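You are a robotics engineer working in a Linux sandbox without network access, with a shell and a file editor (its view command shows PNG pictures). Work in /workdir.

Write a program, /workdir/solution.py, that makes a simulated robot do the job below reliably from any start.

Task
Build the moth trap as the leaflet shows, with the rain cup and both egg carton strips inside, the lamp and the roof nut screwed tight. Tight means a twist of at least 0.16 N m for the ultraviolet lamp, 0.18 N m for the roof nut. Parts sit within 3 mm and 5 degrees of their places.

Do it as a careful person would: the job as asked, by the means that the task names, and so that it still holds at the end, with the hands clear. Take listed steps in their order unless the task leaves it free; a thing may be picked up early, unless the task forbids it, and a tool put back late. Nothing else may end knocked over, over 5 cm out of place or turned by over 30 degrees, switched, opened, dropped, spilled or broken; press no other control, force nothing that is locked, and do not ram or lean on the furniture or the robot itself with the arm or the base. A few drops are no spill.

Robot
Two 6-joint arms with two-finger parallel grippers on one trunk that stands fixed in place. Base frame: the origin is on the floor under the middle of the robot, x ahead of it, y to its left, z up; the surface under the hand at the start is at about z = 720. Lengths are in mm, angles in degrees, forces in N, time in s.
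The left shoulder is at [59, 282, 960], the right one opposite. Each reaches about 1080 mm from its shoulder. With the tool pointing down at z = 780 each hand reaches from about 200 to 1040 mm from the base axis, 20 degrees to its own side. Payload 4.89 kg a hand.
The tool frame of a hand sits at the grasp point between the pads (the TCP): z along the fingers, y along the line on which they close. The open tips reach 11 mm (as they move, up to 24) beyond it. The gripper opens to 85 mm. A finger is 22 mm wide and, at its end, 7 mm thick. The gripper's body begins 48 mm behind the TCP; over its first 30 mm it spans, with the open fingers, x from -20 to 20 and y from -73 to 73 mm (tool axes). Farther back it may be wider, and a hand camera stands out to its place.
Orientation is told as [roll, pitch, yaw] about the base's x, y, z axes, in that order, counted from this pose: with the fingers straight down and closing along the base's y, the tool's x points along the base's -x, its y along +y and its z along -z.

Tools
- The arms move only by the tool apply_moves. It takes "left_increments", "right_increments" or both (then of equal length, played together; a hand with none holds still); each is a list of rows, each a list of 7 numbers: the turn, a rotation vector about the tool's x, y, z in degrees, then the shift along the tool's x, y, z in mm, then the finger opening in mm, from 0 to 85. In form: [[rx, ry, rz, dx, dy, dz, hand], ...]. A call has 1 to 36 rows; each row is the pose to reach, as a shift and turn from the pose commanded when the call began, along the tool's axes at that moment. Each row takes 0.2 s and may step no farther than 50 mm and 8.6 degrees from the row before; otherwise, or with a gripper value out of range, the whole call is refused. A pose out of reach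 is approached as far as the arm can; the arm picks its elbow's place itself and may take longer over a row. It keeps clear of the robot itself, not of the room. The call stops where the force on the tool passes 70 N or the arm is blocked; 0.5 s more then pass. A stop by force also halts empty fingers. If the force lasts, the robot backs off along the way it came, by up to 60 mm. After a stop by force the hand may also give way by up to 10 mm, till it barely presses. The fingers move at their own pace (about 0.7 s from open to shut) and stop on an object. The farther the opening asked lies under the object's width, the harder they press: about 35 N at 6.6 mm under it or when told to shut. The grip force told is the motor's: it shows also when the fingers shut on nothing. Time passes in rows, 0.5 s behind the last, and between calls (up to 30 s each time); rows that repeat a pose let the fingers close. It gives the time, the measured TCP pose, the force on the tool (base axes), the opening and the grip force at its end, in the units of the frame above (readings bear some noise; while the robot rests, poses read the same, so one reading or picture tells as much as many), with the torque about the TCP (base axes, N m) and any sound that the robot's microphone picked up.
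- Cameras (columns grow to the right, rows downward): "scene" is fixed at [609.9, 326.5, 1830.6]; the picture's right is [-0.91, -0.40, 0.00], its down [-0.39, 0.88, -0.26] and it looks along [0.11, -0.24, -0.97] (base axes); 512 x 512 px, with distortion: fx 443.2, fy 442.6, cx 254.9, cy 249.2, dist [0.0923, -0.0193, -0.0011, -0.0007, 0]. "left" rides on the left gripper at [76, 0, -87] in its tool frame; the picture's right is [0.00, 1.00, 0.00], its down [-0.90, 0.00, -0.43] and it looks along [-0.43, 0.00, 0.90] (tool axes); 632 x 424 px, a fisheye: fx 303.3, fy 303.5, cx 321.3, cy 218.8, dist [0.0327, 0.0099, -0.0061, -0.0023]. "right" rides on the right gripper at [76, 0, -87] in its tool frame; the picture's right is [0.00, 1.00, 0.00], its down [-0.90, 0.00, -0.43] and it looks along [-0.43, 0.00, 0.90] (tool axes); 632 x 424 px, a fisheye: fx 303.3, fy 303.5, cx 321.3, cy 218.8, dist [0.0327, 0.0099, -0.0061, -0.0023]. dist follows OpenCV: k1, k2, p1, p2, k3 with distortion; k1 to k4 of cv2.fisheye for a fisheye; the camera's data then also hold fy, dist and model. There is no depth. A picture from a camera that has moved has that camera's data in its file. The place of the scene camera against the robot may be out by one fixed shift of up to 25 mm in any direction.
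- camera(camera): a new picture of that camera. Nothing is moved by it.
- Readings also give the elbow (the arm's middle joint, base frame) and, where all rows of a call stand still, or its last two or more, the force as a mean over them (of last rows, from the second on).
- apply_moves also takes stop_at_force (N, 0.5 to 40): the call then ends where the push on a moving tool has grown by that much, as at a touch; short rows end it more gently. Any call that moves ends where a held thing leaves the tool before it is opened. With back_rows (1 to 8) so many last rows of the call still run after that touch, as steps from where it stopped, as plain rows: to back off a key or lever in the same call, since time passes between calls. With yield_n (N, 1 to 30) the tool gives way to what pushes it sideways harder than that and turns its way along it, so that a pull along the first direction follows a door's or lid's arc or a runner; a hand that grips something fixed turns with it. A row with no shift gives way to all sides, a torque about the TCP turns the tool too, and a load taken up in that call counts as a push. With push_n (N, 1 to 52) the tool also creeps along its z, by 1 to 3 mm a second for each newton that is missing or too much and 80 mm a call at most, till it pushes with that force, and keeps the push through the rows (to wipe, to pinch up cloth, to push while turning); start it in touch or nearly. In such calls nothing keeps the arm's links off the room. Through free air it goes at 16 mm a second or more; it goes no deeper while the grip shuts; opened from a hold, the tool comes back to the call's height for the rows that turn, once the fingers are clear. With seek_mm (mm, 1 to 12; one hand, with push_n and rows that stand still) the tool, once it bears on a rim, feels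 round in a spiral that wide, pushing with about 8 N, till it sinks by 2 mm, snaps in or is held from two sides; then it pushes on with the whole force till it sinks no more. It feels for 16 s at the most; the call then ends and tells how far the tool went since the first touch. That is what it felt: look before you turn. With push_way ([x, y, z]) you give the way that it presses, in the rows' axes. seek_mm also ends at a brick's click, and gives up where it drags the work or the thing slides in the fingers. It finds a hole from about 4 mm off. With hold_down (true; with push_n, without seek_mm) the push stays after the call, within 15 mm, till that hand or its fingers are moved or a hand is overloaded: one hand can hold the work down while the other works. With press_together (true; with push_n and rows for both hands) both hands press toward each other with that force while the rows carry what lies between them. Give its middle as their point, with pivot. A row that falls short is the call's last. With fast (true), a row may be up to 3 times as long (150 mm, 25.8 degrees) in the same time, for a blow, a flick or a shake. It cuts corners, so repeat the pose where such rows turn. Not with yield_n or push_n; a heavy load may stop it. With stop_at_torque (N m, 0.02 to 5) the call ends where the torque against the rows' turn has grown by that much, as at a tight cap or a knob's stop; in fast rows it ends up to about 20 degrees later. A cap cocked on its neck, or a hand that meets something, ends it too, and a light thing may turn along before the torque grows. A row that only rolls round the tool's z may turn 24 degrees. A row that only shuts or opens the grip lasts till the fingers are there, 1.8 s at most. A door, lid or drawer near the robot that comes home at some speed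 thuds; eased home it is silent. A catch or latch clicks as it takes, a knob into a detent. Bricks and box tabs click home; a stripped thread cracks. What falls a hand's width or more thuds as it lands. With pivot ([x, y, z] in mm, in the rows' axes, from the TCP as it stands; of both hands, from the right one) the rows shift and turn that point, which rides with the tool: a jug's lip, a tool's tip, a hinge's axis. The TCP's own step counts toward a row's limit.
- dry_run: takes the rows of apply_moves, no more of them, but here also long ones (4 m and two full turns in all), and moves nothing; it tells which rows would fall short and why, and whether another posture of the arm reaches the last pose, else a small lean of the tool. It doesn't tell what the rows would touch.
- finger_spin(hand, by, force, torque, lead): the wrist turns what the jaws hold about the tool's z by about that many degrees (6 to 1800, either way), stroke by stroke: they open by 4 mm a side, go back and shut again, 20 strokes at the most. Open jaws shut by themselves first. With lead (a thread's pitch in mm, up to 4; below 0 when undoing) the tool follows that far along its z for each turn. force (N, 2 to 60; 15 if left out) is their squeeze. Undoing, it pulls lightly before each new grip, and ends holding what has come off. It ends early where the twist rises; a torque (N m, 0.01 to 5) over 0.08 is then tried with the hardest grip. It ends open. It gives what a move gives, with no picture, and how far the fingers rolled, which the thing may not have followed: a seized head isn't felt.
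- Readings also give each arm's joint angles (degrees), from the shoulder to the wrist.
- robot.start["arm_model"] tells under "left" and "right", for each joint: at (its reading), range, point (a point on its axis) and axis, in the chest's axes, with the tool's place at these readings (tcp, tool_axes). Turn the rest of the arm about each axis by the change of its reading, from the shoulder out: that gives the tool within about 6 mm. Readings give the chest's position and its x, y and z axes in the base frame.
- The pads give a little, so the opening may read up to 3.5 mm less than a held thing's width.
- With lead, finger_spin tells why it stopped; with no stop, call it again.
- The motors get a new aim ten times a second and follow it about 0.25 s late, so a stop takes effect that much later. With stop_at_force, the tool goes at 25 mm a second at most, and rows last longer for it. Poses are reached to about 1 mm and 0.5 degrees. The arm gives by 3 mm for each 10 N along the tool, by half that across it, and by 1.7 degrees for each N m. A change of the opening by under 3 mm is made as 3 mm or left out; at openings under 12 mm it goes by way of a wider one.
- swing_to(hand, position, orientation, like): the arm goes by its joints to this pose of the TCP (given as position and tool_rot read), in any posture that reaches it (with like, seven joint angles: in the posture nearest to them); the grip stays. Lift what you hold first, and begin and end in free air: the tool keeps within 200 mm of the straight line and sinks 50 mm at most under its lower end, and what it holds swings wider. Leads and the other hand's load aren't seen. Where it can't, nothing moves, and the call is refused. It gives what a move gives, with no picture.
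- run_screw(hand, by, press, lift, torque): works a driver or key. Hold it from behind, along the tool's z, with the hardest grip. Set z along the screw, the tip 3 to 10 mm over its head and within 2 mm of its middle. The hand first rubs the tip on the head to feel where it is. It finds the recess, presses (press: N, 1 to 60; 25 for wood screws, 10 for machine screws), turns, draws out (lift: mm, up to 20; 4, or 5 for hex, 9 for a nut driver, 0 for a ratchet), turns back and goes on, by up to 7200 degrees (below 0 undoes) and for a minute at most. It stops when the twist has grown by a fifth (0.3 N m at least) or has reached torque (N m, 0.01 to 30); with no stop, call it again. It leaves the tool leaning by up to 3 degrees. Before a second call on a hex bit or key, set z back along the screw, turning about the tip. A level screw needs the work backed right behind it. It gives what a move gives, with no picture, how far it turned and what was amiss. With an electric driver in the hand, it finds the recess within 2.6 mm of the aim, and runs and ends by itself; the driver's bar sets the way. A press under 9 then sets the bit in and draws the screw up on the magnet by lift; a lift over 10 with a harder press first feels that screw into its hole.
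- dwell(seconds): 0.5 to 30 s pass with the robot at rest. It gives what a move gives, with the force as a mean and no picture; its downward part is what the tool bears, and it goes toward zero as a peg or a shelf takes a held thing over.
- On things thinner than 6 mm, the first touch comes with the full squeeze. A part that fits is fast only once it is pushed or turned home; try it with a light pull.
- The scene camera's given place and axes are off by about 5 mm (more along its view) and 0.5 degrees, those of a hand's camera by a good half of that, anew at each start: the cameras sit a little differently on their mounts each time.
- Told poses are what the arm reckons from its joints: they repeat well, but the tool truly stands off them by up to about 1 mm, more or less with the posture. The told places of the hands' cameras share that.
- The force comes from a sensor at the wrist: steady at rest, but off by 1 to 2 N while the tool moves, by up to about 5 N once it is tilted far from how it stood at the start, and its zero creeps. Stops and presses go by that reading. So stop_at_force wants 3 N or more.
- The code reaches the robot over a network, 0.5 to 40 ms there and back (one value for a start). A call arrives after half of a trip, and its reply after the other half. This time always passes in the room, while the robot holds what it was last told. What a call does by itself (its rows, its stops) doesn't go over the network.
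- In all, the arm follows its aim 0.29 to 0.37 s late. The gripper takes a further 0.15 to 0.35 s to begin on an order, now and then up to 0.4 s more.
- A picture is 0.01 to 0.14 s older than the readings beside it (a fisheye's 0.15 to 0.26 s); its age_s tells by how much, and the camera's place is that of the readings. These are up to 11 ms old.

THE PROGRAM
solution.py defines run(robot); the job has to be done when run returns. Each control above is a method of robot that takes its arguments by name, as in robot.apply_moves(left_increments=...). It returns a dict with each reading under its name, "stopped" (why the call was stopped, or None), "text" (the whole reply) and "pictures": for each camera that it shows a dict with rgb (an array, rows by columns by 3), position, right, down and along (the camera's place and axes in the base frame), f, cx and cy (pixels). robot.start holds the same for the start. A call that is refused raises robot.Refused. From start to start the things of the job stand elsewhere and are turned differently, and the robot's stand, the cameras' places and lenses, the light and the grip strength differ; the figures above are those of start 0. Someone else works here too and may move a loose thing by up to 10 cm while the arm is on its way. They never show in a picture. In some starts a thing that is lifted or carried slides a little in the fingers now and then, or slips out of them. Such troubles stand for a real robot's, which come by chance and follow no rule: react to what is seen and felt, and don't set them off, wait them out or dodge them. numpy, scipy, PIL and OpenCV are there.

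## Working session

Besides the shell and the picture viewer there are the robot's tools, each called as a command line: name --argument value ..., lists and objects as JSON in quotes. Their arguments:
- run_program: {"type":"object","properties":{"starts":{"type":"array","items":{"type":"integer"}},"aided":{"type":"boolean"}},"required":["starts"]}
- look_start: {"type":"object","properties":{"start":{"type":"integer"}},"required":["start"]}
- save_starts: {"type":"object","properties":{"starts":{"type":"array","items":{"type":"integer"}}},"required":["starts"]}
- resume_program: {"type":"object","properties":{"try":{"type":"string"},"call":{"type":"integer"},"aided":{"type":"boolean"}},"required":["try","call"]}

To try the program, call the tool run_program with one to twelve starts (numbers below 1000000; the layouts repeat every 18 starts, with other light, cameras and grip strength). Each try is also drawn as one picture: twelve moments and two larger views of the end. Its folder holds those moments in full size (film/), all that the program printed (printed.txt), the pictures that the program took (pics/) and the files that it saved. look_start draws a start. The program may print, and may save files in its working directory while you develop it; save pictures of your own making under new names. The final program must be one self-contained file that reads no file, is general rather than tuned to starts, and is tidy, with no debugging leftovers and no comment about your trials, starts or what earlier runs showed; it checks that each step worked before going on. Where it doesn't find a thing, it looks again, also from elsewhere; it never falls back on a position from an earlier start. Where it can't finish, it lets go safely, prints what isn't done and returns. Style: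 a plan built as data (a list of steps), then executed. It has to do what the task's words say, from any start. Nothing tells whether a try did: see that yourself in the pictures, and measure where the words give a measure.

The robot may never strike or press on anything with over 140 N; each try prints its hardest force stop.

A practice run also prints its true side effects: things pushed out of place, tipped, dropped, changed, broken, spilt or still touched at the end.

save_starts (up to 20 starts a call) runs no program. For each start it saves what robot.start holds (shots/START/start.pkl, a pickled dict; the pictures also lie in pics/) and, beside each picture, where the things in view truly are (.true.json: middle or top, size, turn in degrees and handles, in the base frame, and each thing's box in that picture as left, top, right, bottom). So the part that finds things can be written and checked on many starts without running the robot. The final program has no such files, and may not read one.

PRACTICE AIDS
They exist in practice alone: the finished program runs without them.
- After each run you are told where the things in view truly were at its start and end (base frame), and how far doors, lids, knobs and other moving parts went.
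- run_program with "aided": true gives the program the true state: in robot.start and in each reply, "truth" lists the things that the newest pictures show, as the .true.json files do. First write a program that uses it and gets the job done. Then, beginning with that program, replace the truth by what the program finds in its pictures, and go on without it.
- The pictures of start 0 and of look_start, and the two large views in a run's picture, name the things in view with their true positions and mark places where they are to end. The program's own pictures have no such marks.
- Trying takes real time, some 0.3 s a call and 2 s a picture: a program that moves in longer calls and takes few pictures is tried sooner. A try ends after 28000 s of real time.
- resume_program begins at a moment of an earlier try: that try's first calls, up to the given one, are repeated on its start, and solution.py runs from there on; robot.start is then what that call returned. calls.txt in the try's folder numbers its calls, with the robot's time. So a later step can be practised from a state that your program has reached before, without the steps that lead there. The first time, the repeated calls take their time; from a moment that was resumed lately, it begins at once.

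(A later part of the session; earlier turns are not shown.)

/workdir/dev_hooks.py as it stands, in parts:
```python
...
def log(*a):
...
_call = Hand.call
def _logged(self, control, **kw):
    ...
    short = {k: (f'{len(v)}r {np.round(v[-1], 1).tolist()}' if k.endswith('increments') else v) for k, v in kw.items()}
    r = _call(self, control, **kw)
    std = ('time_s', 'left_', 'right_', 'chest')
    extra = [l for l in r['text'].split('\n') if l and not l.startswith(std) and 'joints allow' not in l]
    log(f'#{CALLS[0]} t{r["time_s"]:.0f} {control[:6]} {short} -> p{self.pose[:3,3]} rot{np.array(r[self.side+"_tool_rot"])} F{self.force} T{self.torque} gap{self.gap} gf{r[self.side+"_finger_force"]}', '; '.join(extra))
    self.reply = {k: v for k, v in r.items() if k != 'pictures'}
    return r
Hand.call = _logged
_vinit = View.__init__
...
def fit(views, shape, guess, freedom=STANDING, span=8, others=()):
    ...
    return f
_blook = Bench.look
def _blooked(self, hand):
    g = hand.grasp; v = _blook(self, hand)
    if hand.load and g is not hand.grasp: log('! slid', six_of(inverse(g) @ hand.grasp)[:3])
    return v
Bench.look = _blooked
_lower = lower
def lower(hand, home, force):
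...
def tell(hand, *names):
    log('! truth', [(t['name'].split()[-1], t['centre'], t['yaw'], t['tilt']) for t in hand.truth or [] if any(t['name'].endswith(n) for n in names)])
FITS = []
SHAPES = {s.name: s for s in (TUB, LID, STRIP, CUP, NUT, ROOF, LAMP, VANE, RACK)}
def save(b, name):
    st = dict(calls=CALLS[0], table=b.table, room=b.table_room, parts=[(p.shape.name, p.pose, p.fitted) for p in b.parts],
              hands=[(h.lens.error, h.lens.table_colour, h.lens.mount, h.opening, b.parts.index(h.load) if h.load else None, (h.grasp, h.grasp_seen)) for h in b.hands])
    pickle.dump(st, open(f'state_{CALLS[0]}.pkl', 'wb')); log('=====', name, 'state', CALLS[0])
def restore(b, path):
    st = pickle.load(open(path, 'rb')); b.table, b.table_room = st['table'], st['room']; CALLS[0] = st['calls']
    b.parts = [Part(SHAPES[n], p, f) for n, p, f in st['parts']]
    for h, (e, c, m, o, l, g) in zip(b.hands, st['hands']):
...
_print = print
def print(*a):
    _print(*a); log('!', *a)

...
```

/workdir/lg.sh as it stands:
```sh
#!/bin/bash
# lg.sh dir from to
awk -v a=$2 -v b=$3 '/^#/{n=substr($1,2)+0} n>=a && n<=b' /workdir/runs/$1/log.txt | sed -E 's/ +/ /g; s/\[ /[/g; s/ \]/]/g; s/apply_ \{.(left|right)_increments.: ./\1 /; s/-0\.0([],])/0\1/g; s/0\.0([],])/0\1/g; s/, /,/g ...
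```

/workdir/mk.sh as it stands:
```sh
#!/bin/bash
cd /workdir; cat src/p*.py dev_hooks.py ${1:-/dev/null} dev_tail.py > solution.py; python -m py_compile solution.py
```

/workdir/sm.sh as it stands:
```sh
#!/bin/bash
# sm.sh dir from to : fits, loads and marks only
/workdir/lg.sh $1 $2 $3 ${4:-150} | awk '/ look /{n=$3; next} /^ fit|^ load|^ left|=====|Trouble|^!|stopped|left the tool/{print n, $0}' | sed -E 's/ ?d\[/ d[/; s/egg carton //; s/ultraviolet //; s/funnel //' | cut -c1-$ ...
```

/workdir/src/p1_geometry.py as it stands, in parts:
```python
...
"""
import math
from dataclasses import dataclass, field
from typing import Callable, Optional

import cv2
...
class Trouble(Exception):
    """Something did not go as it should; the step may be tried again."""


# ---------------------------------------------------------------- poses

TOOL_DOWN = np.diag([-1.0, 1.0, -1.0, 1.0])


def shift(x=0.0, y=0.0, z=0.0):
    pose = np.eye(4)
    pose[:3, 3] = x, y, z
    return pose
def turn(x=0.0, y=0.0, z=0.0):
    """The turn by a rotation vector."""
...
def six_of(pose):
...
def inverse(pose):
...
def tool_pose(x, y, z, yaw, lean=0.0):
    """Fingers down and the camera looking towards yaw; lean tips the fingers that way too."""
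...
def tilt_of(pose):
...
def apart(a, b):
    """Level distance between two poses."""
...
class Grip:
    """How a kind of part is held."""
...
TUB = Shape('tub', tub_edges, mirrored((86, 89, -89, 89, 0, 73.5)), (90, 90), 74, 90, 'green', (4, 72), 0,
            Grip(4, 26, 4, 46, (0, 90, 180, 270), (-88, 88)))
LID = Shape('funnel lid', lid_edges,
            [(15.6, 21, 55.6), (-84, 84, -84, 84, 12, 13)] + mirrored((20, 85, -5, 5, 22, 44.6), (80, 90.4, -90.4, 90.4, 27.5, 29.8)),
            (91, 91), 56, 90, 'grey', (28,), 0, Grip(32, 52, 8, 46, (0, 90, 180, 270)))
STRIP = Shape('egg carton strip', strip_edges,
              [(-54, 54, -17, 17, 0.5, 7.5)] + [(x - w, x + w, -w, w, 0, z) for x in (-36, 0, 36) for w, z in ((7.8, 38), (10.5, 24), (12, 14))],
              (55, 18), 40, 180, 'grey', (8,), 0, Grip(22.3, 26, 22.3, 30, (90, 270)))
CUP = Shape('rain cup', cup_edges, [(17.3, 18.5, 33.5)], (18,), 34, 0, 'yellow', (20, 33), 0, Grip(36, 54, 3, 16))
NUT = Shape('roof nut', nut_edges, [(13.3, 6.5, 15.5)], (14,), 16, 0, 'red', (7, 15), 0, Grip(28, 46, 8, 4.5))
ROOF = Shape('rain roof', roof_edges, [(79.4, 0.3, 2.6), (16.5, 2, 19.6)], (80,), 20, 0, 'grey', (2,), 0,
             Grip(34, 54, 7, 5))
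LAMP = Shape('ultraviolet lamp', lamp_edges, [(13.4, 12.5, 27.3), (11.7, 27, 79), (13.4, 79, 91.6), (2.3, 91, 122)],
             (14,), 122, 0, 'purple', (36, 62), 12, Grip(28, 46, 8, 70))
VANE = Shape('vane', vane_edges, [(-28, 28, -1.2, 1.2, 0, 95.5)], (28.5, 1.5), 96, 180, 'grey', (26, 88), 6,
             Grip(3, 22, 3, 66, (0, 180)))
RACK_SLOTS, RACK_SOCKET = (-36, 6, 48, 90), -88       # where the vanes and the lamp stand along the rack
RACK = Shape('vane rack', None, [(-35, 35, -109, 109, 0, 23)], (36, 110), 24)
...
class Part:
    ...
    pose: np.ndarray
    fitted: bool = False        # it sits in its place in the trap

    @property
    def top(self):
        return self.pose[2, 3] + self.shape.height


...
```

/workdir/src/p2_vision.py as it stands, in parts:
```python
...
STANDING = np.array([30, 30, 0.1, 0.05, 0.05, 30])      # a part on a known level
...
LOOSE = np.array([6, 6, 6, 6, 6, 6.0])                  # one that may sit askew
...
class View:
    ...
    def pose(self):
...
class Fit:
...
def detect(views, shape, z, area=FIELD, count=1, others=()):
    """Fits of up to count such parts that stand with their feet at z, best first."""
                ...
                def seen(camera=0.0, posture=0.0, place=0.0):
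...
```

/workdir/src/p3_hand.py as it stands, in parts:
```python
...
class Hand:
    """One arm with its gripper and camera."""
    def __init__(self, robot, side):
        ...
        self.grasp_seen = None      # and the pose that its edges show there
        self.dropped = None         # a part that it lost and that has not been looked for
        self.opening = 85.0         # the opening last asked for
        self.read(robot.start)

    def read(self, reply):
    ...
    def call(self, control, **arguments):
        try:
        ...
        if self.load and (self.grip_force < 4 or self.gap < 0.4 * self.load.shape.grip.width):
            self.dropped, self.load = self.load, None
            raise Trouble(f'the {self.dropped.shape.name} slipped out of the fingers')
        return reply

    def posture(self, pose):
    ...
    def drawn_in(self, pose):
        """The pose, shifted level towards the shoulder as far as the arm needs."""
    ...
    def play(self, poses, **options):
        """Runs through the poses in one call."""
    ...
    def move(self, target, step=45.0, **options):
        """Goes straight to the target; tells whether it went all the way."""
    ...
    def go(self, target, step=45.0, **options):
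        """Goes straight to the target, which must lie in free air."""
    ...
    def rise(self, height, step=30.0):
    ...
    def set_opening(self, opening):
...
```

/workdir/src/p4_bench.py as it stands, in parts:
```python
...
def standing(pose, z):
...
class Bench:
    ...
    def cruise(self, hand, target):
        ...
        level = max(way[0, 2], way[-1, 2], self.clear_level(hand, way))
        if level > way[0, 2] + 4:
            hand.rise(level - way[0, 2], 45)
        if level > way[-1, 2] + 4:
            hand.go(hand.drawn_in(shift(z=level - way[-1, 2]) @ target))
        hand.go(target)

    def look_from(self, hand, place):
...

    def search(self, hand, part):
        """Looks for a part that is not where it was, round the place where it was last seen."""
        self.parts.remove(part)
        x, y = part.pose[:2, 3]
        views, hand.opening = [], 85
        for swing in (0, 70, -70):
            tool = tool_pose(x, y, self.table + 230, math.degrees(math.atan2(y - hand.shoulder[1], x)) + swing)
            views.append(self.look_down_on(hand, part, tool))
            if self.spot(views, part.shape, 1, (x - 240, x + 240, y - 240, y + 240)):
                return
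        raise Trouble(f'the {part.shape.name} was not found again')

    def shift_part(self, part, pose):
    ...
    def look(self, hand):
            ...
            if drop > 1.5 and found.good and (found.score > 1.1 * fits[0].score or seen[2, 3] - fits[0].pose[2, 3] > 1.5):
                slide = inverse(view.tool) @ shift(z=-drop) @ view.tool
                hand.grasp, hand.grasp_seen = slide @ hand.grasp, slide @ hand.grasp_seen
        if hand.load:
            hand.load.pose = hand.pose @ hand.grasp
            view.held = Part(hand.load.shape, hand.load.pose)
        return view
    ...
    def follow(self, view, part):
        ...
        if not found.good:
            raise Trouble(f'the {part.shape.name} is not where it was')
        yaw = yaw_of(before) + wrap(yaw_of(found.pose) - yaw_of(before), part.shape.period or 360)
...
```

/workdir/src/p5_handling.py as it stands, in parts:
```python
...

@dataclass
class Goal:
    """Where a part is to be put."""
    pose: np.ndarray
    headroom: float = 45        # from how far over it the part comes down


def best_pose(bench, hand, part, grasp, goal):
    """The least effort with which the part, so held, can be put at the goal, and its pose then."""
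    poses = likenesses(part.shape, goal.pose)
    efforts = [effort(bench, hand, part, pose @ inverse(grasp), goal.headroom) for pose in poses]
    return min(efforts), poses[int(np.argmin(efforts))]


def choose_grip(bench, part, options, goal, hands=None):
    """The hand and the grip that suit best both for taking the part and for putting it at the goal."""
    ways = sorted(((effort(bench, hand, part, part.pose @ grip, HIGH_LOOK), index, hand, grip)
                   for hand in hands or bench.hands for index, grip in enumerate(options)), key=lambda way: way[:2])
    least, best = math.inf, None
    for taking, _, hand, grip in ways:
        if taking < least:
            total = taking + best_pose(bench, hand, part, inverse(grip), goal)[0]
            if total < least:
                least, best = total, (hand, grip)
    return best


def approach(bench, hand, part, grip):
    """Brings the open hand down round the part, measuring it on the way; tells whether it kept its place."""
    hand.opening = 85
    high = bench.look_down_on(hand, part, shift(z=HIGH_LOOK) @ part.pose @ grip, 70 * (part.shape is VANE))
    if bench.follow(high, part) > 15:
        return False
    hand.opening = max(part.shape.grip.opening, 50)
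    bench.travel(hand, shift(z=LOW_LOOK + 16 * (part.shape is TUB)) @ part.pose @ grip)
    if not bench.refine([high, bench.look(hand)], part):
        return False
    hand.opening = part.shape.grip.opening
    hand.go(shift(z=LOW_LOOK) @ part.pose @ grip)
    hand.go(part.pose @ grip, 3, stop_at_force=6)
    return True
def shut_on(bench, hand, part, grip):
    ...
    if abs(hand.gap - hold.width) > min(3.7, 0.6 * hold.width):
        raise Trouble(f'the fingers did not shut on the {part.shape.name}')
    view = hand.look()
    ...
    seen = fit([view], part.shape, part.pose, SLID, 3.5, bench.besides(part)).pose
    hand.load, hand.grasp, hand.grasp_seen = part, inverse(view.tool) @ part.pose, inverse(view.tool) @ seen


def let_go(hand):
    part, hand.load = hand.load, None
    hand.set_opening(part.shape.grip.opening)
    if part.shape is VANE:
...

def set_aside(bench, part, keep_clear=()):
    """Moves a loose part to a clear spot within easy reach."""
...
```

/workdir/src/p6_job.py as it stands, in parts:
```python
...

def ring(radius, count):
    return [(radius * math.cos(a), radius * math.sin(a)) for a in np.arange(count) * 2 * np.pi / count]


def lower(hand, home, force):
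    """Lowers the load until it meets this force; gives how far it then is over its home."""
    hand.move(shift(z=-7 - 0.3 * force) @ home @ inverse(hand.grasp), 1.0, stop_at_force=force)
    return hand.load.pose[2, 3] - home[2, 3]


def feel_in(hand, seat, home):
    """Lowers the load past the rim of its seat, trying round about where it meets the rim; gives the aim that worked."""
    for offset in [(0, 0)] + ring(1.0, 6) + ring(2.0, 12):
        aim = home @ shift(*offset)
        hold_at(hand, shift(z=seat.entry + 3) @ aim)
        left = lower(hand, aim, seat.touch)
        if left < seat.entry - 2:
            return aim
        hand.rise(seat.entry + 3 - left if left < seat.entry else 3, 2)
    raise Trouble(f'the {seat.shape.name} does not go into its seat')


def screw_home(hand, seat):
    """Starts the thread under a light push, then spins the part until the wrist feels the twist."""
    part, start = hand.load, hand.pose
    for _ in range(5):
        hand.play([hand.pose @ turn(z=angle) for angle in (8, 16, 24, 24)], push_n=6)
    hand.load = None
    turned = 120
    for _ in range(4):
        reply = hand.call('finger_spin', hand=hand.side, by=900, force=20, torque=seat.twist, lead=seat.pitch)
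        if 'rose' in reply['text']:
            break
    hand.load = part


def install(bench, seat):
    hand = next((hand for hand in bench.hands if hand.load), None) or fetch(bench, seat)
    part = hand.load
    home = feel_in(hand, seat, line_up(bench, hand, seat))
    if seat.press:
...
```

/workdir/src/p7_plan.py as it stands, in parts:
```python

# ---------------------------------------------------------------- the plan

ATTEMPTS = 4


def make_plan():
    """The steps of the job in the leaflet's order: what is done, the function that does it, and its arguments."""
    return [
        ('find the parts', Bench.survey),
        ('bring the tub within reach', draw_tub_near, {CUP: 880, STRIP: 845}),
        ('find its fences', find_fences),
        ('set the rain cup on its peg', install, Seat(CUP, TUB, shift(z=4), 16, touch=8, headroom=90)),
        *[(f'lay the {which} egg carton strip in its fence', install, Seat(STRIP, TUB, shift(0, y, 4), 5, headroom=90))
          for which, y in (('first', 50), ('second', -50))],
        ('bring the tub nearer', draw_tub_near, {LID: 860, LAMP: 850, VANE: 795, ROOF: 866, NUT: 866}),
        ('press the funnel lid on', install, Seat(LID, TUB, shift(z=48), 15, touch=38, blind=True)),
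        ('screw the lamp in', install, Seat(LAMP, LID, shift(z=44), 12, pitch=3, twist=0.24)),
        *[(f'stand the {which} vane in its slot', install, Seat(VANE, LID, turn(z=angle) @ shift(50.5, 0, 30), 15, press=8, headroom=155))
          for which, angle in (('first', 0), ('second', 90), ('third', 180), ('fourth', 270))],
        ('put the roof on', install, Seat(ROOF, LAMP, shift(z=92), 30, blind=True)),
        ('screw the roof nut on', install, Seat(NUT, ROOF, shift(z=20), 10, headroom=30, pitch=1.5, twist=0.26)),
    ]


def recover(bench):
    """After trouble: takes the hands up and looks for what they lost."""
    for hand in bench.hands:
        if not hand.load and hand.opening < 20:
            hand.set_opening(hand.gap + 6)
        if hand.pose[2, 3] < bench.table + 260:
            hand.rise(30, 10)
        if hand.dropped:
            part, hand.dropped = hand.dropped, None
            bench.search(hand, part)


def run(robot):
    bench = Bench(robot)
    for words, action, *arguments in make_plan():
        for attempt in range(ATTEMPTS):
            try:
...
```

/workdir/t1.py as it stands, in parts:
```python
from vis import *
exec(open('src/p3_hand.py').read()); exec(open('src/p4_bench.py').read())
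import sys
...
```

```bash
cd /workdir && for d in 008_start2 011_start7 012_start7 017_start8; do echo == $d; grep -n "left the tool" runs/$d/log.txt | sed -E 's/ +/ /g' | cut -c1-330;  grep -c "" runs/$d/calls.txt; awk '/gf[1-9][0-9]/{h=1; if(!p) printf "%s %s | ", $1, $2; p=1; next} /gf[0-9]/{p=0}' runs/$d/log.txt; echo; done; for d in 024_start0 024_start1 024_start2 024_start4 024_start5 024_start6; do echo == $d; grep "slid\|slipped\|shut_o" runs/$d/log.txt | awk '/shut_o/{printf "%s ", $3; next} {printf "[%s] ", $0}' | cut -c1-400; echo; done; head -20 runs/024_start6/calls.txt
```

```text
== 008_start2
144:#103 t172 apply_ {'right_increments': '10r [-0.7, 0.8, 65.4, -26.9, -205.9, 1.1, 17.0]'} -> p[829.2 36.2 864.4] rot[ 0.4 1. 36.9] F[-0.3 0.2 -0.2] T[-0.02 -0.03 0.01] gap16.4 gf0.1 stopped in row 9 (right hand): the held thing left the tool; the commanded pose is now the measured one
103
#33 t72 | #52 t109 | #75 t138 | #98 t166 | #102 t170 | 
== 011_start7
397:#156 t292 apply_ {'left_increments': '7r [0.0, 0.0, 0.0, 0.1, 0.1, -30.0, 22.0]', 'stop_at_force': 40} -> p[746.1 278.1 862.7] rot[ 0.1 0.1 -0.4] F[ 0.1 -0.2 1.4] T[0.03 0.04 0. ] gap21.2 gf0.0 stopped in row 7 (left hand): the held thing left the tool; the commanded pose is now the measured one
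413:<run_path>.Trouble: the left arm was stopped: stopped in row 7 (left hand): the held thing left the tool; the commanded pose is now the measured one
156
#33 t74 | #51 t113 | #74 t146 | #98 t198 | #131 t254 | #155 t290 | 
== 012_start7
6:#161 t296 apply_ {'left_increments': '3r [-0.1, 0.0, 0.0, -0.4, -0.6, -3.0, 22.0]'} -> p[746.6 277.8 848.3] rot[ 0.6 0. -0.4] F[0.9 0.3 1.1] T[-0.08 0.1 0. ] gap21.2 gf0.1 stopped in row 3 (left hand): the held thing left the tool; the commanded pose is now the measured one
167
#157 t291 | 
== 017_start8
75:#60 t120 apply_ {'left_increments': '5r [-0.0, 0.1, 9.0, -3.9, -145.0, 2.1, 24.0]'} -> p[858.3 303.9 880.4] rot[ 0. 0.2 -10.3] F[ 0.1 -0.6 -0.6] T[0.09 0.01 0. ] gap23.7 gf0.1 stopped in row 5 (left hand): the held thing left the tool; the commanded pose is now the measured one
96:<run_path>.Trouble: the left arm was stopped: stopped in row 5 (left hand): the held thing left the tool; the commanded pose is now the measured one
60
#34 t77 | #56 t115 | 
== 024_start0
roof tub cup strip [! lay the first egg carton strip in its fence: the egg carton strip slipped out of the fingers] strip [! slid [ 0.01 -0.01 -1.83]] strip tub lid lamp vane vane vane vane 

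== 024_start1
tub cup strip strip roof tub lid lamp 

== 024_start2
tub cup strip [! slid [ 0.    0.   -2.35]] strip tub lid lamp vane vane vane vane roof nut 

== 024_start4
tub cup strip strip tub lid lamp [! slid [-0.02  0.01 -3.55]] vane vane vane vane 

== 024_start5
tub cup strip strip strip lid lamp vane vane vane vane roof nut nut 

== 024_start6
strip tub cup strip strip [! lay the second egg carton strip in its fence: the egg carton strip slipped out of the fingers] 

1 1.5 s apply_moves
2 2.5 s apply_moves
3 2.5 s camera
4 5.8 s apply_moves
5 6.8 s apply_moves
6 6.9 s camera
7 12.3 s apply_moves
8 12.3 s camera
9 13.4 s apply_moves
10 15.7 s apply_moves
11 18.7 s apply_moves
12 18.7 s camera
13 19.8 s apply_moves
14 22.9 s apply_moves
15 24.9 s apply_moves
16 24.9 s camera
17 28.2 s apply_moves
18 29.2 s apply_moves
19 29.2 s camera
20 34.7 s apply_moves
```

```bash
cd /workdir && for d in 024_start2 024_start5 024_start0 024_start4 024_start1; do echo == $d; grep -n "finger\b\|finger {" runs/$d/log.txt | sed -E 's/ +/ /g; s/\{[^}]*\}//' | cut -c1-420; done; ./lg.sh 024_start2 199 206 260
```

```text
== 024_start2
277:#205 t392 finger  -> p[747.5 19. 909.5] rot[ 0.2 0.7 -98.8] F[0.7 0.8 0.2] T[-0.11 0.11 0.01] gap41.2 gf0.0 fingers rolled: 900.0; strokes: 6
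278:#206 t415 finger  -> p[747.2 18.9 909.4] rot[ 0.2 -0.2 22.8] F[0.6 0.7 0.7] T[-0.1 0.1 0.01] gap41.2 gf0.1 fingers rolled: 51.0; strokes: 3; stopped: the twist at the wrist rose to the torque asked for
532:#384 t738 finger  -> p[746.9 19.3 956.5] rot[ -0.1 -0.2 -83.2] F[0.9 0.8 0.7] T[-0.1 0.14 0. ] gap40.8 gf0.0 fingers rolled: 900.0; strokes: 6
533:#385 t803 finger  -> p[747.2 18.4 955.3] rot[ -0.5 -0.4 -83.1] F[1. 0.9 0.9] T[-0.14 0.16 -0.01] gap40.8 gf0.2 fingers rolled: 900.0; strokes: 6
534:#386 t838 finger  -> p[747. 18.6 954.5] rot[-0.7 0.2 9.8] F[0.6 1. 1.3] T[-0.16 0.1 0. ] gap40.8 gf0.1 fingers rolled: 241.0; strokes: 4; stopped: the twist at the wrist rose to the torque asked for
== 024_start5
270:#201 t371 finger  -> p[702.1 124.2 908.1] rot[ -0.9 -0.3 -142.5] F[-0.1 0. -0.1] T[ 0. 0.01 -0.01] gap41.3 gf0.0 fingers rolled: 900.0; strokes: 6
271:#202 t394 finger  -> p[702.1 124.5 908.5] rot[ 0.9 0.2 44.6] F[ 0.2 -0.6 0.1] T[ 0.1 0.04 -0.02] gap41.3 gf0.1 fingers rolled: 40.0; strokes: 2; stopped: the twist at the wrist rose to the torque asked for
545:#395 t720 finger  -> p[702.4 125.1 954.4] rot[ 0. -1. -83.4] F[-0.1 -0.3 0.3] T[ 0.02 -0.02 0. ] gap41.3 gf0.0 fingers rolled: 900.0; strokes: 6
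546:#396 t784 finger  -> p[702.6 125.3 950.9] rot[ -0.1 -0.8 -83.9] F[-0.4 -0.1 0.1] T[ 0. -0.06 -0.01] gap40.8 gf0.1 fingers rolled: 900.0; strokes: 6
547:#397 t818 finger  -> p[702.5 125.2 950.2] rot[-1. 0. 19.1] F[-0.9 0. 0.4] T[-0.02 -0.14 0.01] gap40.3 gf0.0 fingers rolled: 244.0; strokes: 4; stopped: the twist at the wrist rose to the torque asked for
== 024_start0
312:#234 t445 finger  -> p[762. 48.8 907.4] rot[ 0.1 -0.7 -137.9] F[-0.3 -0.2 -0.1] T[ 0.02 -0.04 0. ] gap41.0 gf0.2 fingers rolled: 900.0; strokes: 6
313:#235 t469 finger  -> p[762.4 49. 907.7] rot[ -0.8 0.5 -20.9] F[-0.4 -0.1 0. ] T[ 0. -0.05 0.01] gap41.0 gf0.1 fingers rolled: 51.0; strokes: 3; stopped: the twist at the wrist rose to the torque asked for
== 024_start4
274:#202 t371 finger  -> p[734.2 3.8 905.8] rot[ 0.3 -0.2 -149.4] F[-0.6 -0.7 0.1] T[ 0.11 -0.09 0.01] gap41.3 gf0.0 fingers rolled: 900.0; strokes: 6
275:#203 t395 finger  -> p[734.3 3.8 905.6] rot[ 0. -0.3 38.2] F[-0.4 -1.1 0. ] T[ 0.18 -0.06 0. ] gap41.3 gf0.1 fingers rolled: 39.0; strokes: 2; stopped: the twist at the wrist rose to the torque asked for
== 024_start1
293:#217 t395 finger  -> p[685.2 -70.8 908. ] rot[ -0.3 0.1 -147.7] F[-0.8 0.4 0.6] T[-0.06 -0.14 -0.02] gap41.2 gf0.1 fingers rolled: 900.0; strokes: 6
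294:#218 t419 finger  -> p[685.3 -70.7 907.8] rot[ 0.2 0.2 -24.1] F[-0.3 0. -0.1] T[ 0. -0.05 -0.01] gap41.2 gf0.0 fingers rolled: 52.0; strokes: 3; stopped: the twist at the wrist rose to the torque asked for
#199 t319 right 25r [-0.2,0.1,-0.2,-0.4,0.7,23.4,20]','stop_at_force': 5} -> p[747.8 17.9 915.6] rot[-0.1 -0.2 20.6] F[1.5 1.2 1.] T[-0.33 0.01 -0.01] gap27.2 gf25.6 stopped in row 10 (right hand): the force on the tool changed by as much as was asked; the com
 left 5 [1.1 -0.9 9.8 0. -0.4 -0.2] F [1.5 1.2 1.] T [-0.33 0.01 -0.01] True
#200 t321 right 4r [0,0,24.0,0,0,0,20]','push_n': 6} -> p[747.8 18. 915.4] rot[-0.1 -0.2 -3.4] F[1.8 -2. 6.1] T[-0.3 0.04 0.04] gap27.2 gf25.9 
#201 t322 right 4r [0,0,24.0,0,0,0,20]','push_n': 6} -> p[747.8 18.1 915.2] rot[-0.1 -0.1 -27.6] F[1.7 -1.8 5.7] T[-0.34 0.09 0.03] gap27.2 gf25.4 
#202 t324 right 4r [0,0,24.0,0,0,0,20]','push_n': 6} -> p[748. 18.1 915.] rot[0. 0.1 -51.5] F[1.4 -2.5 6.3] T[-0.24 0.03 0.05] gap27.2 gf25.8 
#203 t325 right 4r [0,0,24.0,0,0,0,20]','push_n': 6} -> p[748. 18.1 914.7] rot[0. 0.3 -75.2] F[1.7 -2.2 6.3] T[-0.25 0.05 0.03] gap27.2 gf26.3 
#204 t327 right 4r [0,0,24.0,0,0,0,20]','push_n': 6} -> p[747.9 18.2 914.5] rot[0. 0.4 -99.5] F[2.4 -1.8 4.6] T[-0.08 0.1 0.02] gap27.2 gf26.0 
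#205 t392 finger {'hand': 'right','by': 900,'force': 20,'torque': 0.24,'lead': 3} -> p[747.5 19. 909.5] rot[0.2 0.7 -98.8] F[0.7 0.8 0.2] T[-0.11 0.11 0.01] gap41.2 gf0.0 fingers rolled: 900.0; strokes: 6
#206 t415 finger {'hand': 'right','by': 900,'force': 20,'torque': 0.24,'lead': 3} -> p[747.2 18.9 909.4] rot[0.2 -0.2 22.8] F[0.6 0.7 0.7] T[-0.1 0.1 0.01] gap41.2 gf0.1 fingers rolled: 51.0; strokes: 3; stopped: the twist at the wrist rose to the torque asked
```

```bash
cd /workdir && sed -n 360,366p src/p1_geometry.py; for d in 024_start0 024_start4 024_start5; do echo == $d; ./sm.sh $d 230 500 110 | grep "left [0-9]* \[\|=====" | awk '{printf "%s ", ($2=="=====")? "||" : $6}' | cut -c1-300; echo; done; ./lg.sh 024_start4 300 322 170 | grep -v "fit "
```

```text
    """Points on the undersides of fingers, knuckles, body and camera, in the tool frame."""
    half, tip = gap / 2, tip_reach(gap)
    fingers = np.vstack([lattice((-11, 11), (half, half + 8), (tip, tip), spacing=6),
                         lattice((-11, 11), (half + 14, half + 14), (-10, -10), spacing=8),
                         lattice((-20, 20), (half, half + 32), (-20, -20), spacing=10)])
    return np.vstack([fingers, fingers * [1, -1, 1], lattice((-20, 20), (-73, 73), (-48, -48), spacing=14),
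                      lattice((-48, 104), (-46, 46), (-66, -66), spacing=14)])
== 024_start0
|| 1.1 1.1 || 10.8 0.4 || 11.3 0.8 || 17.5 17.2 17.2 17.4 17.6 17.5 16.9 17.1 17.4 17.7 17.4 17.6 17.6 17.2 17.3 17.5 17.3 17.3 17.3 17.1 17.5 17.3 17.4 17.3 17.2 17. 17.3 17.2 17.3 17.1 17.5 17.2 17.3 17.2 17.1 17.3 17.5 17.2 17.7 17.6 17.5 17.7 17.7 17.6 17.6 17.7 17.6 

== 024_start4
0.2 || 17.6 18.6 18.7 6.9 6.9 || 0.7 0.7 || 20.1 20.2 20.1 20.2 19.9 20. 19.9 20.1 20. 19.9 20.2 20. 19.6 19.7 20. 19.7 19.7 20.2 19.9 

== 024_start5
|| 10.9 0.1 || 11. 0.6 || 11. 0.4 || -1.2 || 4.7 || 

#300 t524 left 3r [0,0,0,-0.4,0.3,-60,85.0]'} -> p[746.9 -45.8 990.] rot[0.4 -0.3 -75.3] F[-0.4 -1.1 -0.9] T[0.16 -0.06 0.] gap85.1 gf0.0 
#301 t525 left 3r [0.1,-0.1,0.1,-63.8,-8.0,0.3,85.0]'} -> p[755.5 -109.2 990.2] rot[0.4 -0.2 -75.4] F[-0.5 -0.8 -0.5] T[0.12 -0.07 -0.01] gap85.1 gf0.1 
#302 look 302l
! truth [('tub',[734.0,4.0,757.0],-76.0,0),('vane',[669.0,321.0,774.0],-111.0,0),('vane',[747.0,-45.0,846.0],-165.0,0),('vane',[683.0,-7.0,846.0],-75.0,2),('vane',[721.0,
===== vane state 302
#303 t528 left 9r [0.3,0.4,-54.8,336.7,48.8,-0.8,85.0]'} -> p[717.4 229.1 989.] rot[-0.3 -0.2 -20.3] F[-1. -1.3 0.2] T[0.18 -0.15 0.] gap85.1 gf0.2 
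#304 t529 left 3r [-0.3,0.2,0.3,-0.3,0.3,63.0,85.0]'} -> p[717.7 228.7 926.2] rot[0.1 0.2 -20.8] F[-1. -1.1 0.2] T[0.16 -0.14 0.01] gap85.1 gf0.0 
#305 look 305l
#306 t530 left 4r [0.1,-0.2,-0.3,77.4,68.4,0.4,50]'} -> p[668.8 319.8 926.7] rot[0. 0. -20.4] F[-0.1 -1.3 -0.3] T[0.19 -0.01 0.] gap49.9 gf0.0 
#307 t532 left 3r [0,0,0.1,-0.6,0.6,78.7,50]'} -> p[670.2 320.2 848.] rot[0. 0. -20.4] F[-0.2 -0.6 0.1] T[0.1 -0.02 0.] gap49.9 gf0.0 
#308 look 308l
#309 t533 left 2r [0,0,0.3,0.6,0,0.3,22.0]'} -> p[669.8 321. 848.1] rot[0. 0. -20.9] F[-0.5 -0.9 -0.3] T[0.14 -0.07 0.] gap22.1 gf0.1 
#310 t536 left 12r [0,0,-0.2,-0.1,-0.6,32.4,22.0]','stop_at_force': 6} -> p[669. 320.3 815.3] rot[0. 0. -20.9] F[-1.3 -1.1 0.8] T[0.16 -0.19 0.01] gap22.1 gf0.0 
#311 t538 left 2r [0,0,0,0,0,0,0]'} -> p[669. 320.3 815.3] rot[0. 0. -20.9] F[-1.3 -1.4 0.7] T[0.2 -0.2 0.] gap2.9 gf34.5 
#312 look 312l
#313 t540 left 7r [0,0,0,0,0,-30,0]','stop_at_force': 40} -> p[668.9 320.1 845.3] rot[0. 0. -20.9] F[-0.8 -0.7 -0.1] T[0.13 -0.13 -0.04] gap2.9 gf34.3 
#314 t541 left 6r [0,0,0,0,0,-196.4,0]'} -> p[669.5 319.9 1041.4] rot[0. 0.1 -20.9] F[-0.4 -1. -0.2] T[0.14 -0.06 -0.02] gap2.9 gf34.3 
#315 t544 left 9r [0,-0.1,-35.6,-235.1,-226.6,-0.8,0]'} -> p[809.1 24.7 1042.] rot[0. 0.1 14.6] F[-0.8 -0.7 -0.4] T[0.1 -0.13 0.] gap2.9 gf34.6 
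#316 look 316l
#317 t545 left 2r [0,-0.1,-0.1,25.3,-1.7,0.3,0]'} -> p[785.1 16.2 1041.4] rot[0. 0. 14.6] F[-0.3 -0.3 0.1] T[0.05 -0.03 -0.01] gap2.9 gf34.0 
#318 t547 left 8r [0,0,-0.1,0,0.5,127.7,0]'} -> p[785. 17.1 914.2] rot[0. 0.1 15.1] F[-0.3 -0.4 -0.3] T[0.07 -0.01 0.] gap2.9 gf34.6 
#319 look 319l
#320 t548 left 2r [0,-0.1,0.5,0.2,0,4.4,0]'} -> p[784.5 16.9 910.2] rot[0.1 -0.1 14.6] F[-0.9 -0.6 0.3] T[0.06 0. -0.01] gap2.9 gf35.2 
#321 t549 left 2r [0.1,0.1,0,-0.3,0.1,5.4,0]'} -> p[784.8 16.9 907.] rot[0.1 0. 14.6] F[-0.9 -0.6 5.2] T[0.13 0.05 -0.01] gap2.9 gf34.7 
#322 t551 left 30r [0.1,0,0,-0.1,0.1,28.7,0]','stop_at_force': 5} -> p[785. 16.9 906.9] rot[0.1 0.1 14.6] F[-1.2 -0.8 0.1] T[0.14 -0.15 0.01] gap2.9 gf34.6 stopped in row
 left 5 [0. -0.1 20.1 0.1 0.1 -0.] F [-1.2 -0.8 0.1] T [0.14 -0.15 0.01] True
```

```bash
cd /workdir && cp -r src src_v4 && python - <<'EOF'
import re
def sub(path, a, b):
    s = open(path).read(); assert s.count(a) == 1, (path, a, s.count(a)); open(path, 'w').write(s.replace(a, b))
sub('src/p1_geometry.py', '''may be tried again."""

''', '''may be tried again."""


class Lost(Trouble):
    """A part is not where it should be; it is marked to be looked for."""

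    def __init__(self, part, words):
        super().__init__(f'the {part.shape.name} {words}')
        part.lost = True

''')
sub('src/p1_geometry.py', "Grip(3, 22, 3, 66, (0, 180))", "Grip(3, 22, 3, 58, (0, 180))")
sub('src/p1_geometry.py', '''    fitted: bool = False        # it sits in its place in the trap
''', '''    fitted: bool = False        # it sits in its place in the trap
    lost: bool = False          # it has to be looked for
    origin: np.ndarray = None   # where it was taken from
''')
sub('src/p3_hand.py', "        self.dropped = None         # a part that it lost and that has not been looked for\n", "")
sub('src/p3_hand.py', '''            self.dropped, self.load = self.load, None
            raise Trouble(f'the {self.dropped.shape.name} slipped out of the fingers')
        return reply
''', '''            part, self.load = self.load, None
            raise Lost(part, 'slipped out of the fingers')
        return reply

    def note_slide(self, drop):
        """Notes that the load hangs so much lower in the fingers than it did."""
        slide = inverse(self.pose) @ shift(z=-drop) @ self.pose
        self.grasp, self.grasp_seen = slide @ self.grasp, slide @ self.grasp_seen
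        self.load.pose = self.pose @ self.grasp
''')
sub('src/p4_bench.py', '''                slide = inverse(view.tool) @ shift(z=-drop) @ view.tool
                hand.grasp, hand.grasp_seen = slide @ hand.grasp, slide @ hand.grasp_seen
        if hand.load:
            hand.load.pose = hand.pose @ hand.grasp
''', '''                hand.note_slide(drop)
        if hand.load:
''')
sub('src/p4_bench.py', '''        if level > way[0, 2] + 4:
            hand.rise(level - way[0, 2], 45)
        if level > way[-1, 2] + 4:
            hand.go(hand.drawn_in(shift(z=level - way[-1, 2]) @ target))
        hand.go(target)
''', '''        step = 25 if hand.load else 45
        if level > way[0, 2] + 4:
            hand.rise(level - way[0, 2], step)
        if level > way[-1, 2] + 4:
            hand.go(hand.drawn_in(shift(z=level - way[-1, 2]) @ target), step)
        hand.go(target, step)
''')
sub('src/p4_bench.py', '''            raise Trouble(f'the {part.shape.name} is not where it was')''', '''            raise Lost(part, 'is not where it was')''')
sub('src/p4_bench.py', '''    def search(self, hand, part):
        """Looks for a part that is not where it was, round the place where it was last seen."""
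        self.parts.remove(part)
        x, y = part.pose[:2, 3]
        views, hand.opening = [], 85
        for swing in (0, 70, -70):
            tool = tool_pose(x, y, self.table + 230, math.degrees(math.atan2(y - hand.shoulder[1], x)) + swing)
            views.append(self.look_down_on(hand, part, tool))
            if self.spot(views, part.shape, 1, (x - 240, x + 240, y - 240, y + 240)):
                return
        raise Trouble(f'the {part.shape.name} was not found again')
''', '''    def nearest_hand(self, pose):
        return min(self.hands, key=lambda hand: math.hypot(*(pose[:2, 3] - hand.shoulder[:2])))

    def search(self, part):
        """Looks for a part that is not where it was, round the place where it was last seen."""
        hand, (x, y) = self.nearest_hand(part.pose), part.pose[:2, 3]
        views, hand.opening = [], 85
        z = part.pose[2, 3] if part.fitted else self.table
        for swing in (0, 70, -70):
            tool = tool_pose(x, y, self.table + 230, math.degrees(math.atan2(y - hand.shoulder[1], x)) + swing)
            views.append(self.look_down_on(hand, part, tool))
            for found in detect(views, part.shape, z, (x - 240, x + 240, y - 240, y + 240), 1, self.besides(part)):
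                self.shift_part(part, standing(found.pose, z))
                part.lost = False
                return
        tell(hand, part.shape.name)
        raise Lost(part, 'was not found again')
''')
s = open('src/p5_handling.py').read()
s = s.replace('''        raise Trouble(f'the fingers did not shut on the {part.shape.name}')''', '''        raise Lost(part, 'is not between the fingers')''')
s = s.replace('''    hand.load, hand.grasp, hand.grasp_seen = part,''', '''    part.origin = part.pose
    hand.load, hand.grasp, hand.grasp_seen = part,''')
i = s.index('def set_aside')
s = s[:i] + '''def ring(radius, count):
    return [(radius * math.cos(a), radius * math.sin(a)) for a in np.arange(count) * 2 * np.pi / count]


def lower(hand, home, force):
    """Lowers the load until it meets this force; gives how far it then is over its home."""
    hand.move(shift(z=-7 - 0.3 * force) @ home @ inverse(hand.grasp), 1.0, stop_at_force=force)
    return hand.load.pose[2, 3] - home[2, 3]


@dataclass
class Socket:
    """How a part goes into its place.  The heights are counted from where it ends."""
    rim: float                  # at which it would rest on the rim
    inside: float = 4           # under which it is past the rim
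    force: float = 5            # that takes it there
    slack: float = 4            # how far it may slide in the fingers unseen
    feel: bool = True           # it can be set on the rim without tipping in the fingers


def feel_in(hand, socket, home):
    """Lowers the load past the rim.  If it stops too high, a touch on the rim tells whether it has slid
    in the fingers, and then it is tried round about."""
    hold_at(hand, shift(z=socket.rim + socket.slack + 2) @ home)
    if lower(hand, home, socket.force) < socket.inside:
        return
    if socket.feel:
        hand.rise(socket.rim + 3, 3)
        beside = shift(*(5 * hand.pose[:3, 1])) @ home
        hold_at(hand, shift(z=hand.load.pose[2, 3] - beside[2, 3]) @ beside)
        hand.note_slide(lower(hand, beside, 4) + (beside - home)[2, 3] - socket.rim)
        for offset in [(0, 0)] + ring(1.2, 6) + ring(2.4, 8):
            hand.rise(max(3, socket.rim + 3 - (hand.load.pose - home)[2, 3]), 2)
            hold_at(hand, shift(z=socket.rim + 3) @ home @ shift(*offset))
            if lower(hand, home @ shift(*offset), socket.force) < socket.inside:
                return
    raise Trouble(f'the {hand.load.shape.name} does not go into its place')


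def put_down(bench, hand, keep_clear=()):
    """Stands the load on a clear spot of the table, or in the rack that it came from."""
    part = hand.load
    goal = Goal(part.origin if part.shape.stands else free_spot(bench, part, keep_clear))
    spot = best_pose(bench, hand, part, hand.grasp, goal)[1]
    bench.travel(hand, shift(z=20 + 30 * bool(part.shape.stands)) @ spot @ inverse(hand.grasp))
    bench.look(hand)
    if part.shape.stands:
        feel_in(hand, Socket(RACK.height - part.shape.stands, force=8, slack=24), spot)
    else:
        hand.move(shift(z=-8) @ spot @ inverse(hand.grasp), 1.5, stop_at_force=4)
    part.pose = standing(part.pose, bench.table + part.shape.stands)
    let_go(hand)
    bench.follow(hand.look(), part)


def set_aside(bench, part, keep_clear=()):
    """Moves a loose part to a clear spot within easy reach."""
    options = grips(part.shape, (0, -8, 8, -16, 16, -24, 24))
    hand = take(bench, part, options, Goal(free_spot(bench, part, keep_clear)))
    if not hand:
        raise Trouble(f'the {part.shape.name} cannot be gripped')
    lift(hand, 20)
    put_down(bench, hand, keep_clear)
'''
open('src/p5_handling.py', 'w').write(s)

s = open('src/p6_job.py').read()
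i = s.index('@dataclass\nclass Seat')
s = s[:i] + '''@dataclass
class Seat:
    """A place in the trap."""
    shape: Shape                # the kind of part that goes there
    base: Shape                 # the part that takes it
    pose: np.ndarray            # in that part's frame
    socket: Socket
    headroom: float             # how far over this pose the part is clear of the trap
    blind: bool = False         # the part hides the base from the hand that holds it
    pitch: float = 0            # of its thread
    twist: float = 0            # in N m, to which it is tightened


def goal_of(bench, seat):
    return Goal(bench.fitted(seat.base)[0].pose @ seat.pose, seat.headroom)


def measure_base(bench, hand, seat, tool):
    """Measures the base from two sides, with the hand turned as at this pose at the seat."""
    base = bench.fitted(seat.base)[0]
    tool = inverse(base.pose) @ tool
    high = bench.look_down_on(hand, base, shift(z=seat.headroom + 50 * seat.blind) @ base.pose @ tool)
    bench.follow(high, base)
    bench.travel(hand, shift(z=seat.headroom) @ base.pose @ tool)
    if not seat.blind:
        hand.go(shift(z=seat.socket.rim + seat.socket.slack + 8) @ base.pose @ tool, 20)
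    if not bench.refine([high, bench.look(hand)], base):
        raise Lost(base, 'is not where it was')


def check_tub_stays(bench, hand, tool):
    """Looks past a wide load at the side of the tub, which must be where it was measured."""
    tub = bench.fitted(TUB)[0]
    found = fit([bench.look_down_on(hand, tub, tool, 190)], TUB, tub.pose, STANDING, 8, bench.besides(tub))
    if found.expected > 20 and (found.support < 0.4 or apart(found.pose, tub.pose) > 5):
        raise Lost(tub, 'is not where it was')


def fetch(bench, seat):
    """Picks up a part for the seat; gives the hand."""
    part = bench.find(seat.shape)
    options = grips(seat.shape, (0, -8, 8, -16, 16) if seat.shape in (CUP, LID, ROOF) else (0,))
    if not choose_grip(bench, part, options, goal_of(bench, seat)) and not part.shape.stands:
        set_aside(bench, part)
    choice = choose_grip(bench, part, options, goal_of(bench, seat))
    if not choice:
        raise Trouble(f'the {part.shape.name} cannot be gripped')
    hand, grip = choice
    if seat.blind:
        hand.opening = 85
        measure_base(bench, hand, seat, best_pose(bench, hand, part, inverse(grip), goal_of(bench, seat))[1] @ grip)
    if not take(bench, part, options, goal_of(bench, seat), [hand]):
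        raise Trouble(f'the {part.shape.name} has moved out of reach')
    lift(hand, 30)
    return hand


def line_up(bench, hand, seat):
    """Holds the load over the seat; gives the pose that it is to end in."""
    base = bench.fitted(seat.base)[0]
    place = inverse(base.pose) @ best_pose(bench, hand, hand.load, hand.grasp, goal_of(bench, seat))[1]
    tool = base.pose @ place @ inverse(hand.grasp)
    if seat.blind:
        check_tub_stays(bench, hand, shift(z=seat.headroom) @ tool)
        bench.travel(hand, shift(z=seat.socket.rim + 16) @ tool)
        bench.look(hand)
    else:
        measure_base(bench, hand, seat, tool)
    return base.pose @ place


def screw_home(hand, seat):
    """Starts the thread under a light push, then spins the part until the wrist feels the twist."""
    part, start, hand.load = hand.load, hand.pose, None
    length = 360 * seat.socket.inside / seat.pitch
    for _ in range(3):
        for _ in range(5):
            hand.play([hand.pose @ turn(z=angle) for angle in (8, 16, 24, 24)], push_n=6)
        rolled, tight = 120, False
        while rolled < length + 360 and not tight:
            text = hand.call('finger_spin', hand=hand.side, by=1080, force=20, torque=seat.twist, lead=seat.pitch)['text']
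            rolled += max(90, abs(float(re.search(r'rolled: (-?[\\d.]+)', text).group(1))))
            tight = 'rose' in text
        if tight and rolled > 0.4 * length:
            return
        if tight:                   # it has jammed askew
            hand.call('finger_spin', hand=hand.side, by=-rolled, force=40, lead=-seat.pitch)
        hand.set_opening(part.shape.grip.opening)
        hand.go(start)
        hand.set_opening(part.shape.grip.width - part.shape.grip.squeeze)
    hand.load = part
    raise Trouble(f'the {part.shape.name} does not come tight')


def confirm(bench, hand, part):
    """Checks in pictures that the part which the hand has let go sits in its place."""
    views, hand.opening = [hand.look()], 85
    for aside in (70 * (part.shape is VANE), 110):
        views.append(bench.look_down_on(hand, part, shift(z=60 * (len(views) == 1)) @ hand.pose, aside))
        found = fit(views, part.shape, part.pose, LOOSE, 3.5, bench.besides(part))
        middle = shift(z=part.shape.height / 2)
        tell(hand, part.shape.name)
        if found.good and np.linalg.norm(((found.pose - part.pose) @ middle)[:3, 3]) < 4.5 and tilt_of(found.pose) < 5:
            return
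    part.fitted = False
    raise Lost(part, 'does not sit in its place')


def install(bench, seat):
    """Fetches a part, fits it into its seat and checks that it sits there."""
    hand = fetch(bench, seat)
    part, home = hand.load, line_up(bench, hand, seat)
    feel_in(hand, seat.socket, home)
    if seat.pitch:
        screw_home(hand, seat)
    let_go(hand, part)
    part.pose, part.fitted = home, True
    confirm(bench, hand, part)
'''
open('src/p6_job.py', 'w').write(s)
sub('src/p5_handling.py', '''def let_go(hand):
    part, hand.load = hand.load, None
''', '''def let_go(hand, part):
    hand.load = None
''')
sub('src/p5_handling.py', "    let_go(hand)\n", "    let_go(hand, part)\n")
sub('src/p6_job.py', "        let_go(hand)\n", "        let_go(hand, tub)\n")
sub('src/p1_geometry.py', "import math\nfrom dataclasses import dataclass, field\n", "import math\nimport re\nfrom dataclasses import dataclass\n")
open('src/p7_plan.py', 'w').write('''

# ---------------------------------------------------------------- the plan

ATTEMPTS = 5


def make_plan():
    """The steps of the job in the leaflet's order: what is done, the function that does it, and its arguments."""
    cup = Seat(CUP, TUB, shift(z=4), Socket(16, force=8), 90)
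    strips = [Seat(STRIP, TUB, shift(0, y, 4), Socket(5, inside=2.5), 90) for y in (50, -50)]
    lid = Seat(LID, TUB, shift(z=48), Socket(15, inside=2.5, force=38, feel=False), 45, blind=True)
    lamp = Seat(LAMP, LID, shift(z=44), Socket(12, inside=10.5), 45, pitch=3, twist=0.24)
    vanes = [Seat(VANE, LID, turn(z=angle) @ shift(50.5, 0, 30), Socket(15, force=13, slack=22), 160)
             for angle in (0, 90, 180, 270)]
    roof = Seat(ROOF, LAMP, shift(z=92), Socket(30), 45, blind=True)
    nut = Seat(NUT, ROOF, shift(z=20), Socket(10, inside=8.5), 30, pitch=1, twist=0.26)
    return [
        ('find the parts', Bench.survey),
        ('bring the tub within reach', draw_tub_near, {CUP: 880, STRIP: 845}),
        ('find its fences', find_fences),
        ('set the rain cup on its peg', install, cup),
        *[(f'lay egg carton strip {number} in its fence', install, seat) for number, seat in enumerate(strips, 1)],
        ('bring the tub nearer', draw_tub_near, {LID: 860, LAMP: 850, VANE: 785, ROOF: 866, NUT: 866}),
        ('press the funnel lid on', install, lid),
        ('screw the lamp in tight', install, lamp),
        *[(f'stand vane {number} in its slot', install, seat) for number, seat in enumerate(vanes, 1)],
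        ('put the roof on', install, roof),
        ('screw the roof nut on tight', install, nut),
    ]


def recover(bench):
    """After trouble: empties the hands, takes them up and looks for what is lost."""
    for hand in bench.hands:
        if not hand.load or hand.load.shape is TUB:
            hand.load = None
            hand.set_opening(min(85, max(hand.opening, hand.gap + 8)))
        height = bench.clear_level(hand, hand.pose[None, :3, 3]) - hand.pose[2, 3]
        if height > 0:
            hand.rise(height, 10)
        if hand.load:
            put_down(bench, hand)
    for part in [part for part in bench.parts if part.lost]:
        bench.search(part)


def carry_out(bench, words, action, *arguments):
    """Does one step, trying again after trouble; tells whether it was done."""
    for attempt in range(ATTEMPTS):
        try:
            if attempt:
                recover(bench)
            action(bench, *arguments)
            return True
        except Trouble as trouble:
            print(f'{words}: {trouble}')
    return False


def withdraw(bench):
    """Takes both hands clear of the table."""
    for hand in bench.hands:
        hand.opening = 85
        bench.cruise(hand, tool_pose(480, 500 * hand.sign, 1050, 0))


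def run(robot):
    bench, plan = Bench(robot), make_plan()
    while plan and carry_out(bench, *plan[0]):
        plan.pop(0)
    carry_out(bench, 'take the hands clear', withdraw)
    print('Not done: ' + '; '.join(step[0] for step in plan) if plan else 'The moth trap is built.')
''')
s = open('dev_hooks.py').read()
s = s.replace('''    r = _call(self, control, **kw)
    std''', '''    try: return _call(self, control, **kw)
    finally: _report(self, control, short, self.last)
_read = Hand.read
def _rd(self, reply):
    self.last = reply; _read(self, reply)
Hand.read = _rd
def _report(self, control, short, r):
    std''').replace('''    self.reply = {k: v for k, v in r.items() if k != 'pictures'}
    return r
''', '')
s = s.replace('''_blook = Bench.look
def _blooked(self, hand):
    g = hand.grasp; v = _blook(self, hand)
    if hand.load and g is not hand.grasp: log('! slid', six_of(inverse(g) @ hand.grasp)[:3])
    return v
Bench.look = _blooked
''', '''_slide = Hand.note_slide
def _slid(self, drop):
    log('! slid', round(drop, 1)); _slide(self, drop)
Hand.note_slide = _slid
''')
s = s.replace("parts=[(p.shape.name, p.pose, p.fitted) for p in b.parts]", "parts=[(p.shape.name, p.pose, p.fitted, p.lost, p.origin) for p in b.parts]").replace("[Part(SHAPES[n], p, f) for n, p, f in st['parts']]", "[Part(SHAPES[n], *r) for n, *r in st['parts']]")
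s = s.replace("_print(*a); log('!', *a)", "_print(*a); log('!', *a); save(BENCH[0], 'trouble')").replace("FITS = []\n", "FITS = []; BENCH = []\n_binit = Bench.__init__\ndef _bi(self, robot):\n    _binit(self, robot); BENCH.append(self)\nBench.__init__ = _bi\n")
s = s.replace("h.lens.error, h.lens.table_colour, h.lens.mount, h.opening", "h.lens.error, h.lens.table_colour, h.lens.mount if h.lens.mounts else None, h.opening")
open('dev_hooks.py', 'w').write(s)
EOF
./mk.sh && cat z10.py
```

```text
import pickle,sys,json
src=open('solution.py').read().replace("open('log.txt', 'w')","open('/dev/null','w')")
exec(src)
def truth(s):
    T = {}
    for c in ('scene', 'left', 'right'):
        for t in json.load(open(f'/workdir/shots/{s%18}/pics/000_{c}.true.json'))['things']: T[(t['name'], tuple(t['centre']))] = t
    return list(T.values())
class R: start=pickle.load(open('shots/8/start.pkl','rb'))
for s in map(int,sys.argv[1:]):
    b=Bench(R()); T=truth(s)
    for t in T:
        for sh in SHAPES.values():
            if t['name'].endswith(sh.name): b.parts.append(Part(sh,upright(*t['centre'][:2],720+sh.stands,t['yaw']+90*(sh in (VANE,RACK)))))
    x=(np.arange(300)+.5)*CELL+450; b.table_room=np.tile((x-580).clip(0)[:,None],(1,600))
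    tub=b.loose(TUB)[0]; tub.fitted=True; out=f'{s} {tub.pose[:2,3]}'
    for reach in ({CUP: 880, STRIP: 845},{LID: 860, LAMP: 850, VANE: 795, ROOF: 866, NUT: 866}):
        if not workable(b,tub.pose,reach):
            try:
                g,w=building_spot(b,tub,reach); out+=f' -> {g[:2,3]} {wrap(yaw_of(g)-yaw_of(tub.pose)):.0f} {[p.shape.name for p in w]}'
                for p in w: p.pose=free_spot(b,p,swept(tub,g))
                out+=' grip' if choose_grip(b,tub,grips(TUB,(0,)),Goal(g)) else ' NOGRIP'
                tub.pose=g
            except Trouble as e: out+=str(e)
        else: out+=' stays'
        b.parts=[p for p in b.parts if p.shape not in (CUP,STRIP)]
    _print(out)
```

```bash
cd /workdir && sed -i 's/VANE: 795/VANE: 785/' z10.py && python z10.py $(seq 0 17) | cut -c1-200
```

```text
0 [901. 143.] -> [715. 110.] 30 ['egg carton strip'] grip stays
1 [ 921. -117.] -> [ 865. -190.] -15 [] grip -> [700. -25.] 15 ['rain roof'] grip
2 [838.  19.] -> [805. -25.] -30 [] grip -> [730.  20.] 0 [] grip
3 [893. -29.] -> [820. -55.] 0 ['egg carton strip'] grip -> [715. -10.] 0 [] grip
4 [858.  44.] -> [790.   5.] 0 [] grip -> [715.   5.] 0 [] grip
5 [876. 148.] -> [715. 110.] -30 [] grip stays
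6 [941.  82.] -> [760.  35.] -15 ['egg carton strip'] grip -> [730.  20.] -15 [] grip
7 [901.  98.] -> [715. 110.] -30 [] grip stays
8 [759. 114.] -> [730.  80.] 0 [] grip stays
9 [831.  65.] -> [790.   5.] -15 [] grip -> [760.  80.] 0 [] grip
10 [817.  61.] -> [775.  20.] -15 [] grip -> [745.  50.] 0 [] grip
11 [858. 113.] -> [730.  80.] 0 ['egg carton strip'] grip stays
12 [694.  74.] stays stays
13 [836.  14.] -> [790.   5.] 0 [] grip -> [730.  20.] 0 [] grip
14 [841.  78.] -> [775.  20.] -15 [] grip -> [745.  50.] 0 [] grip
15 [835. 176.] -> [715. 110.] 0 [] grip stays
16 [909. 115.] -> [745.  50.] -30 ['egg carton strip'] grip stays
17 [829.  29.] -> [775.  20.] 15 [] grip -> [745.  50.] 0 [] grip
```

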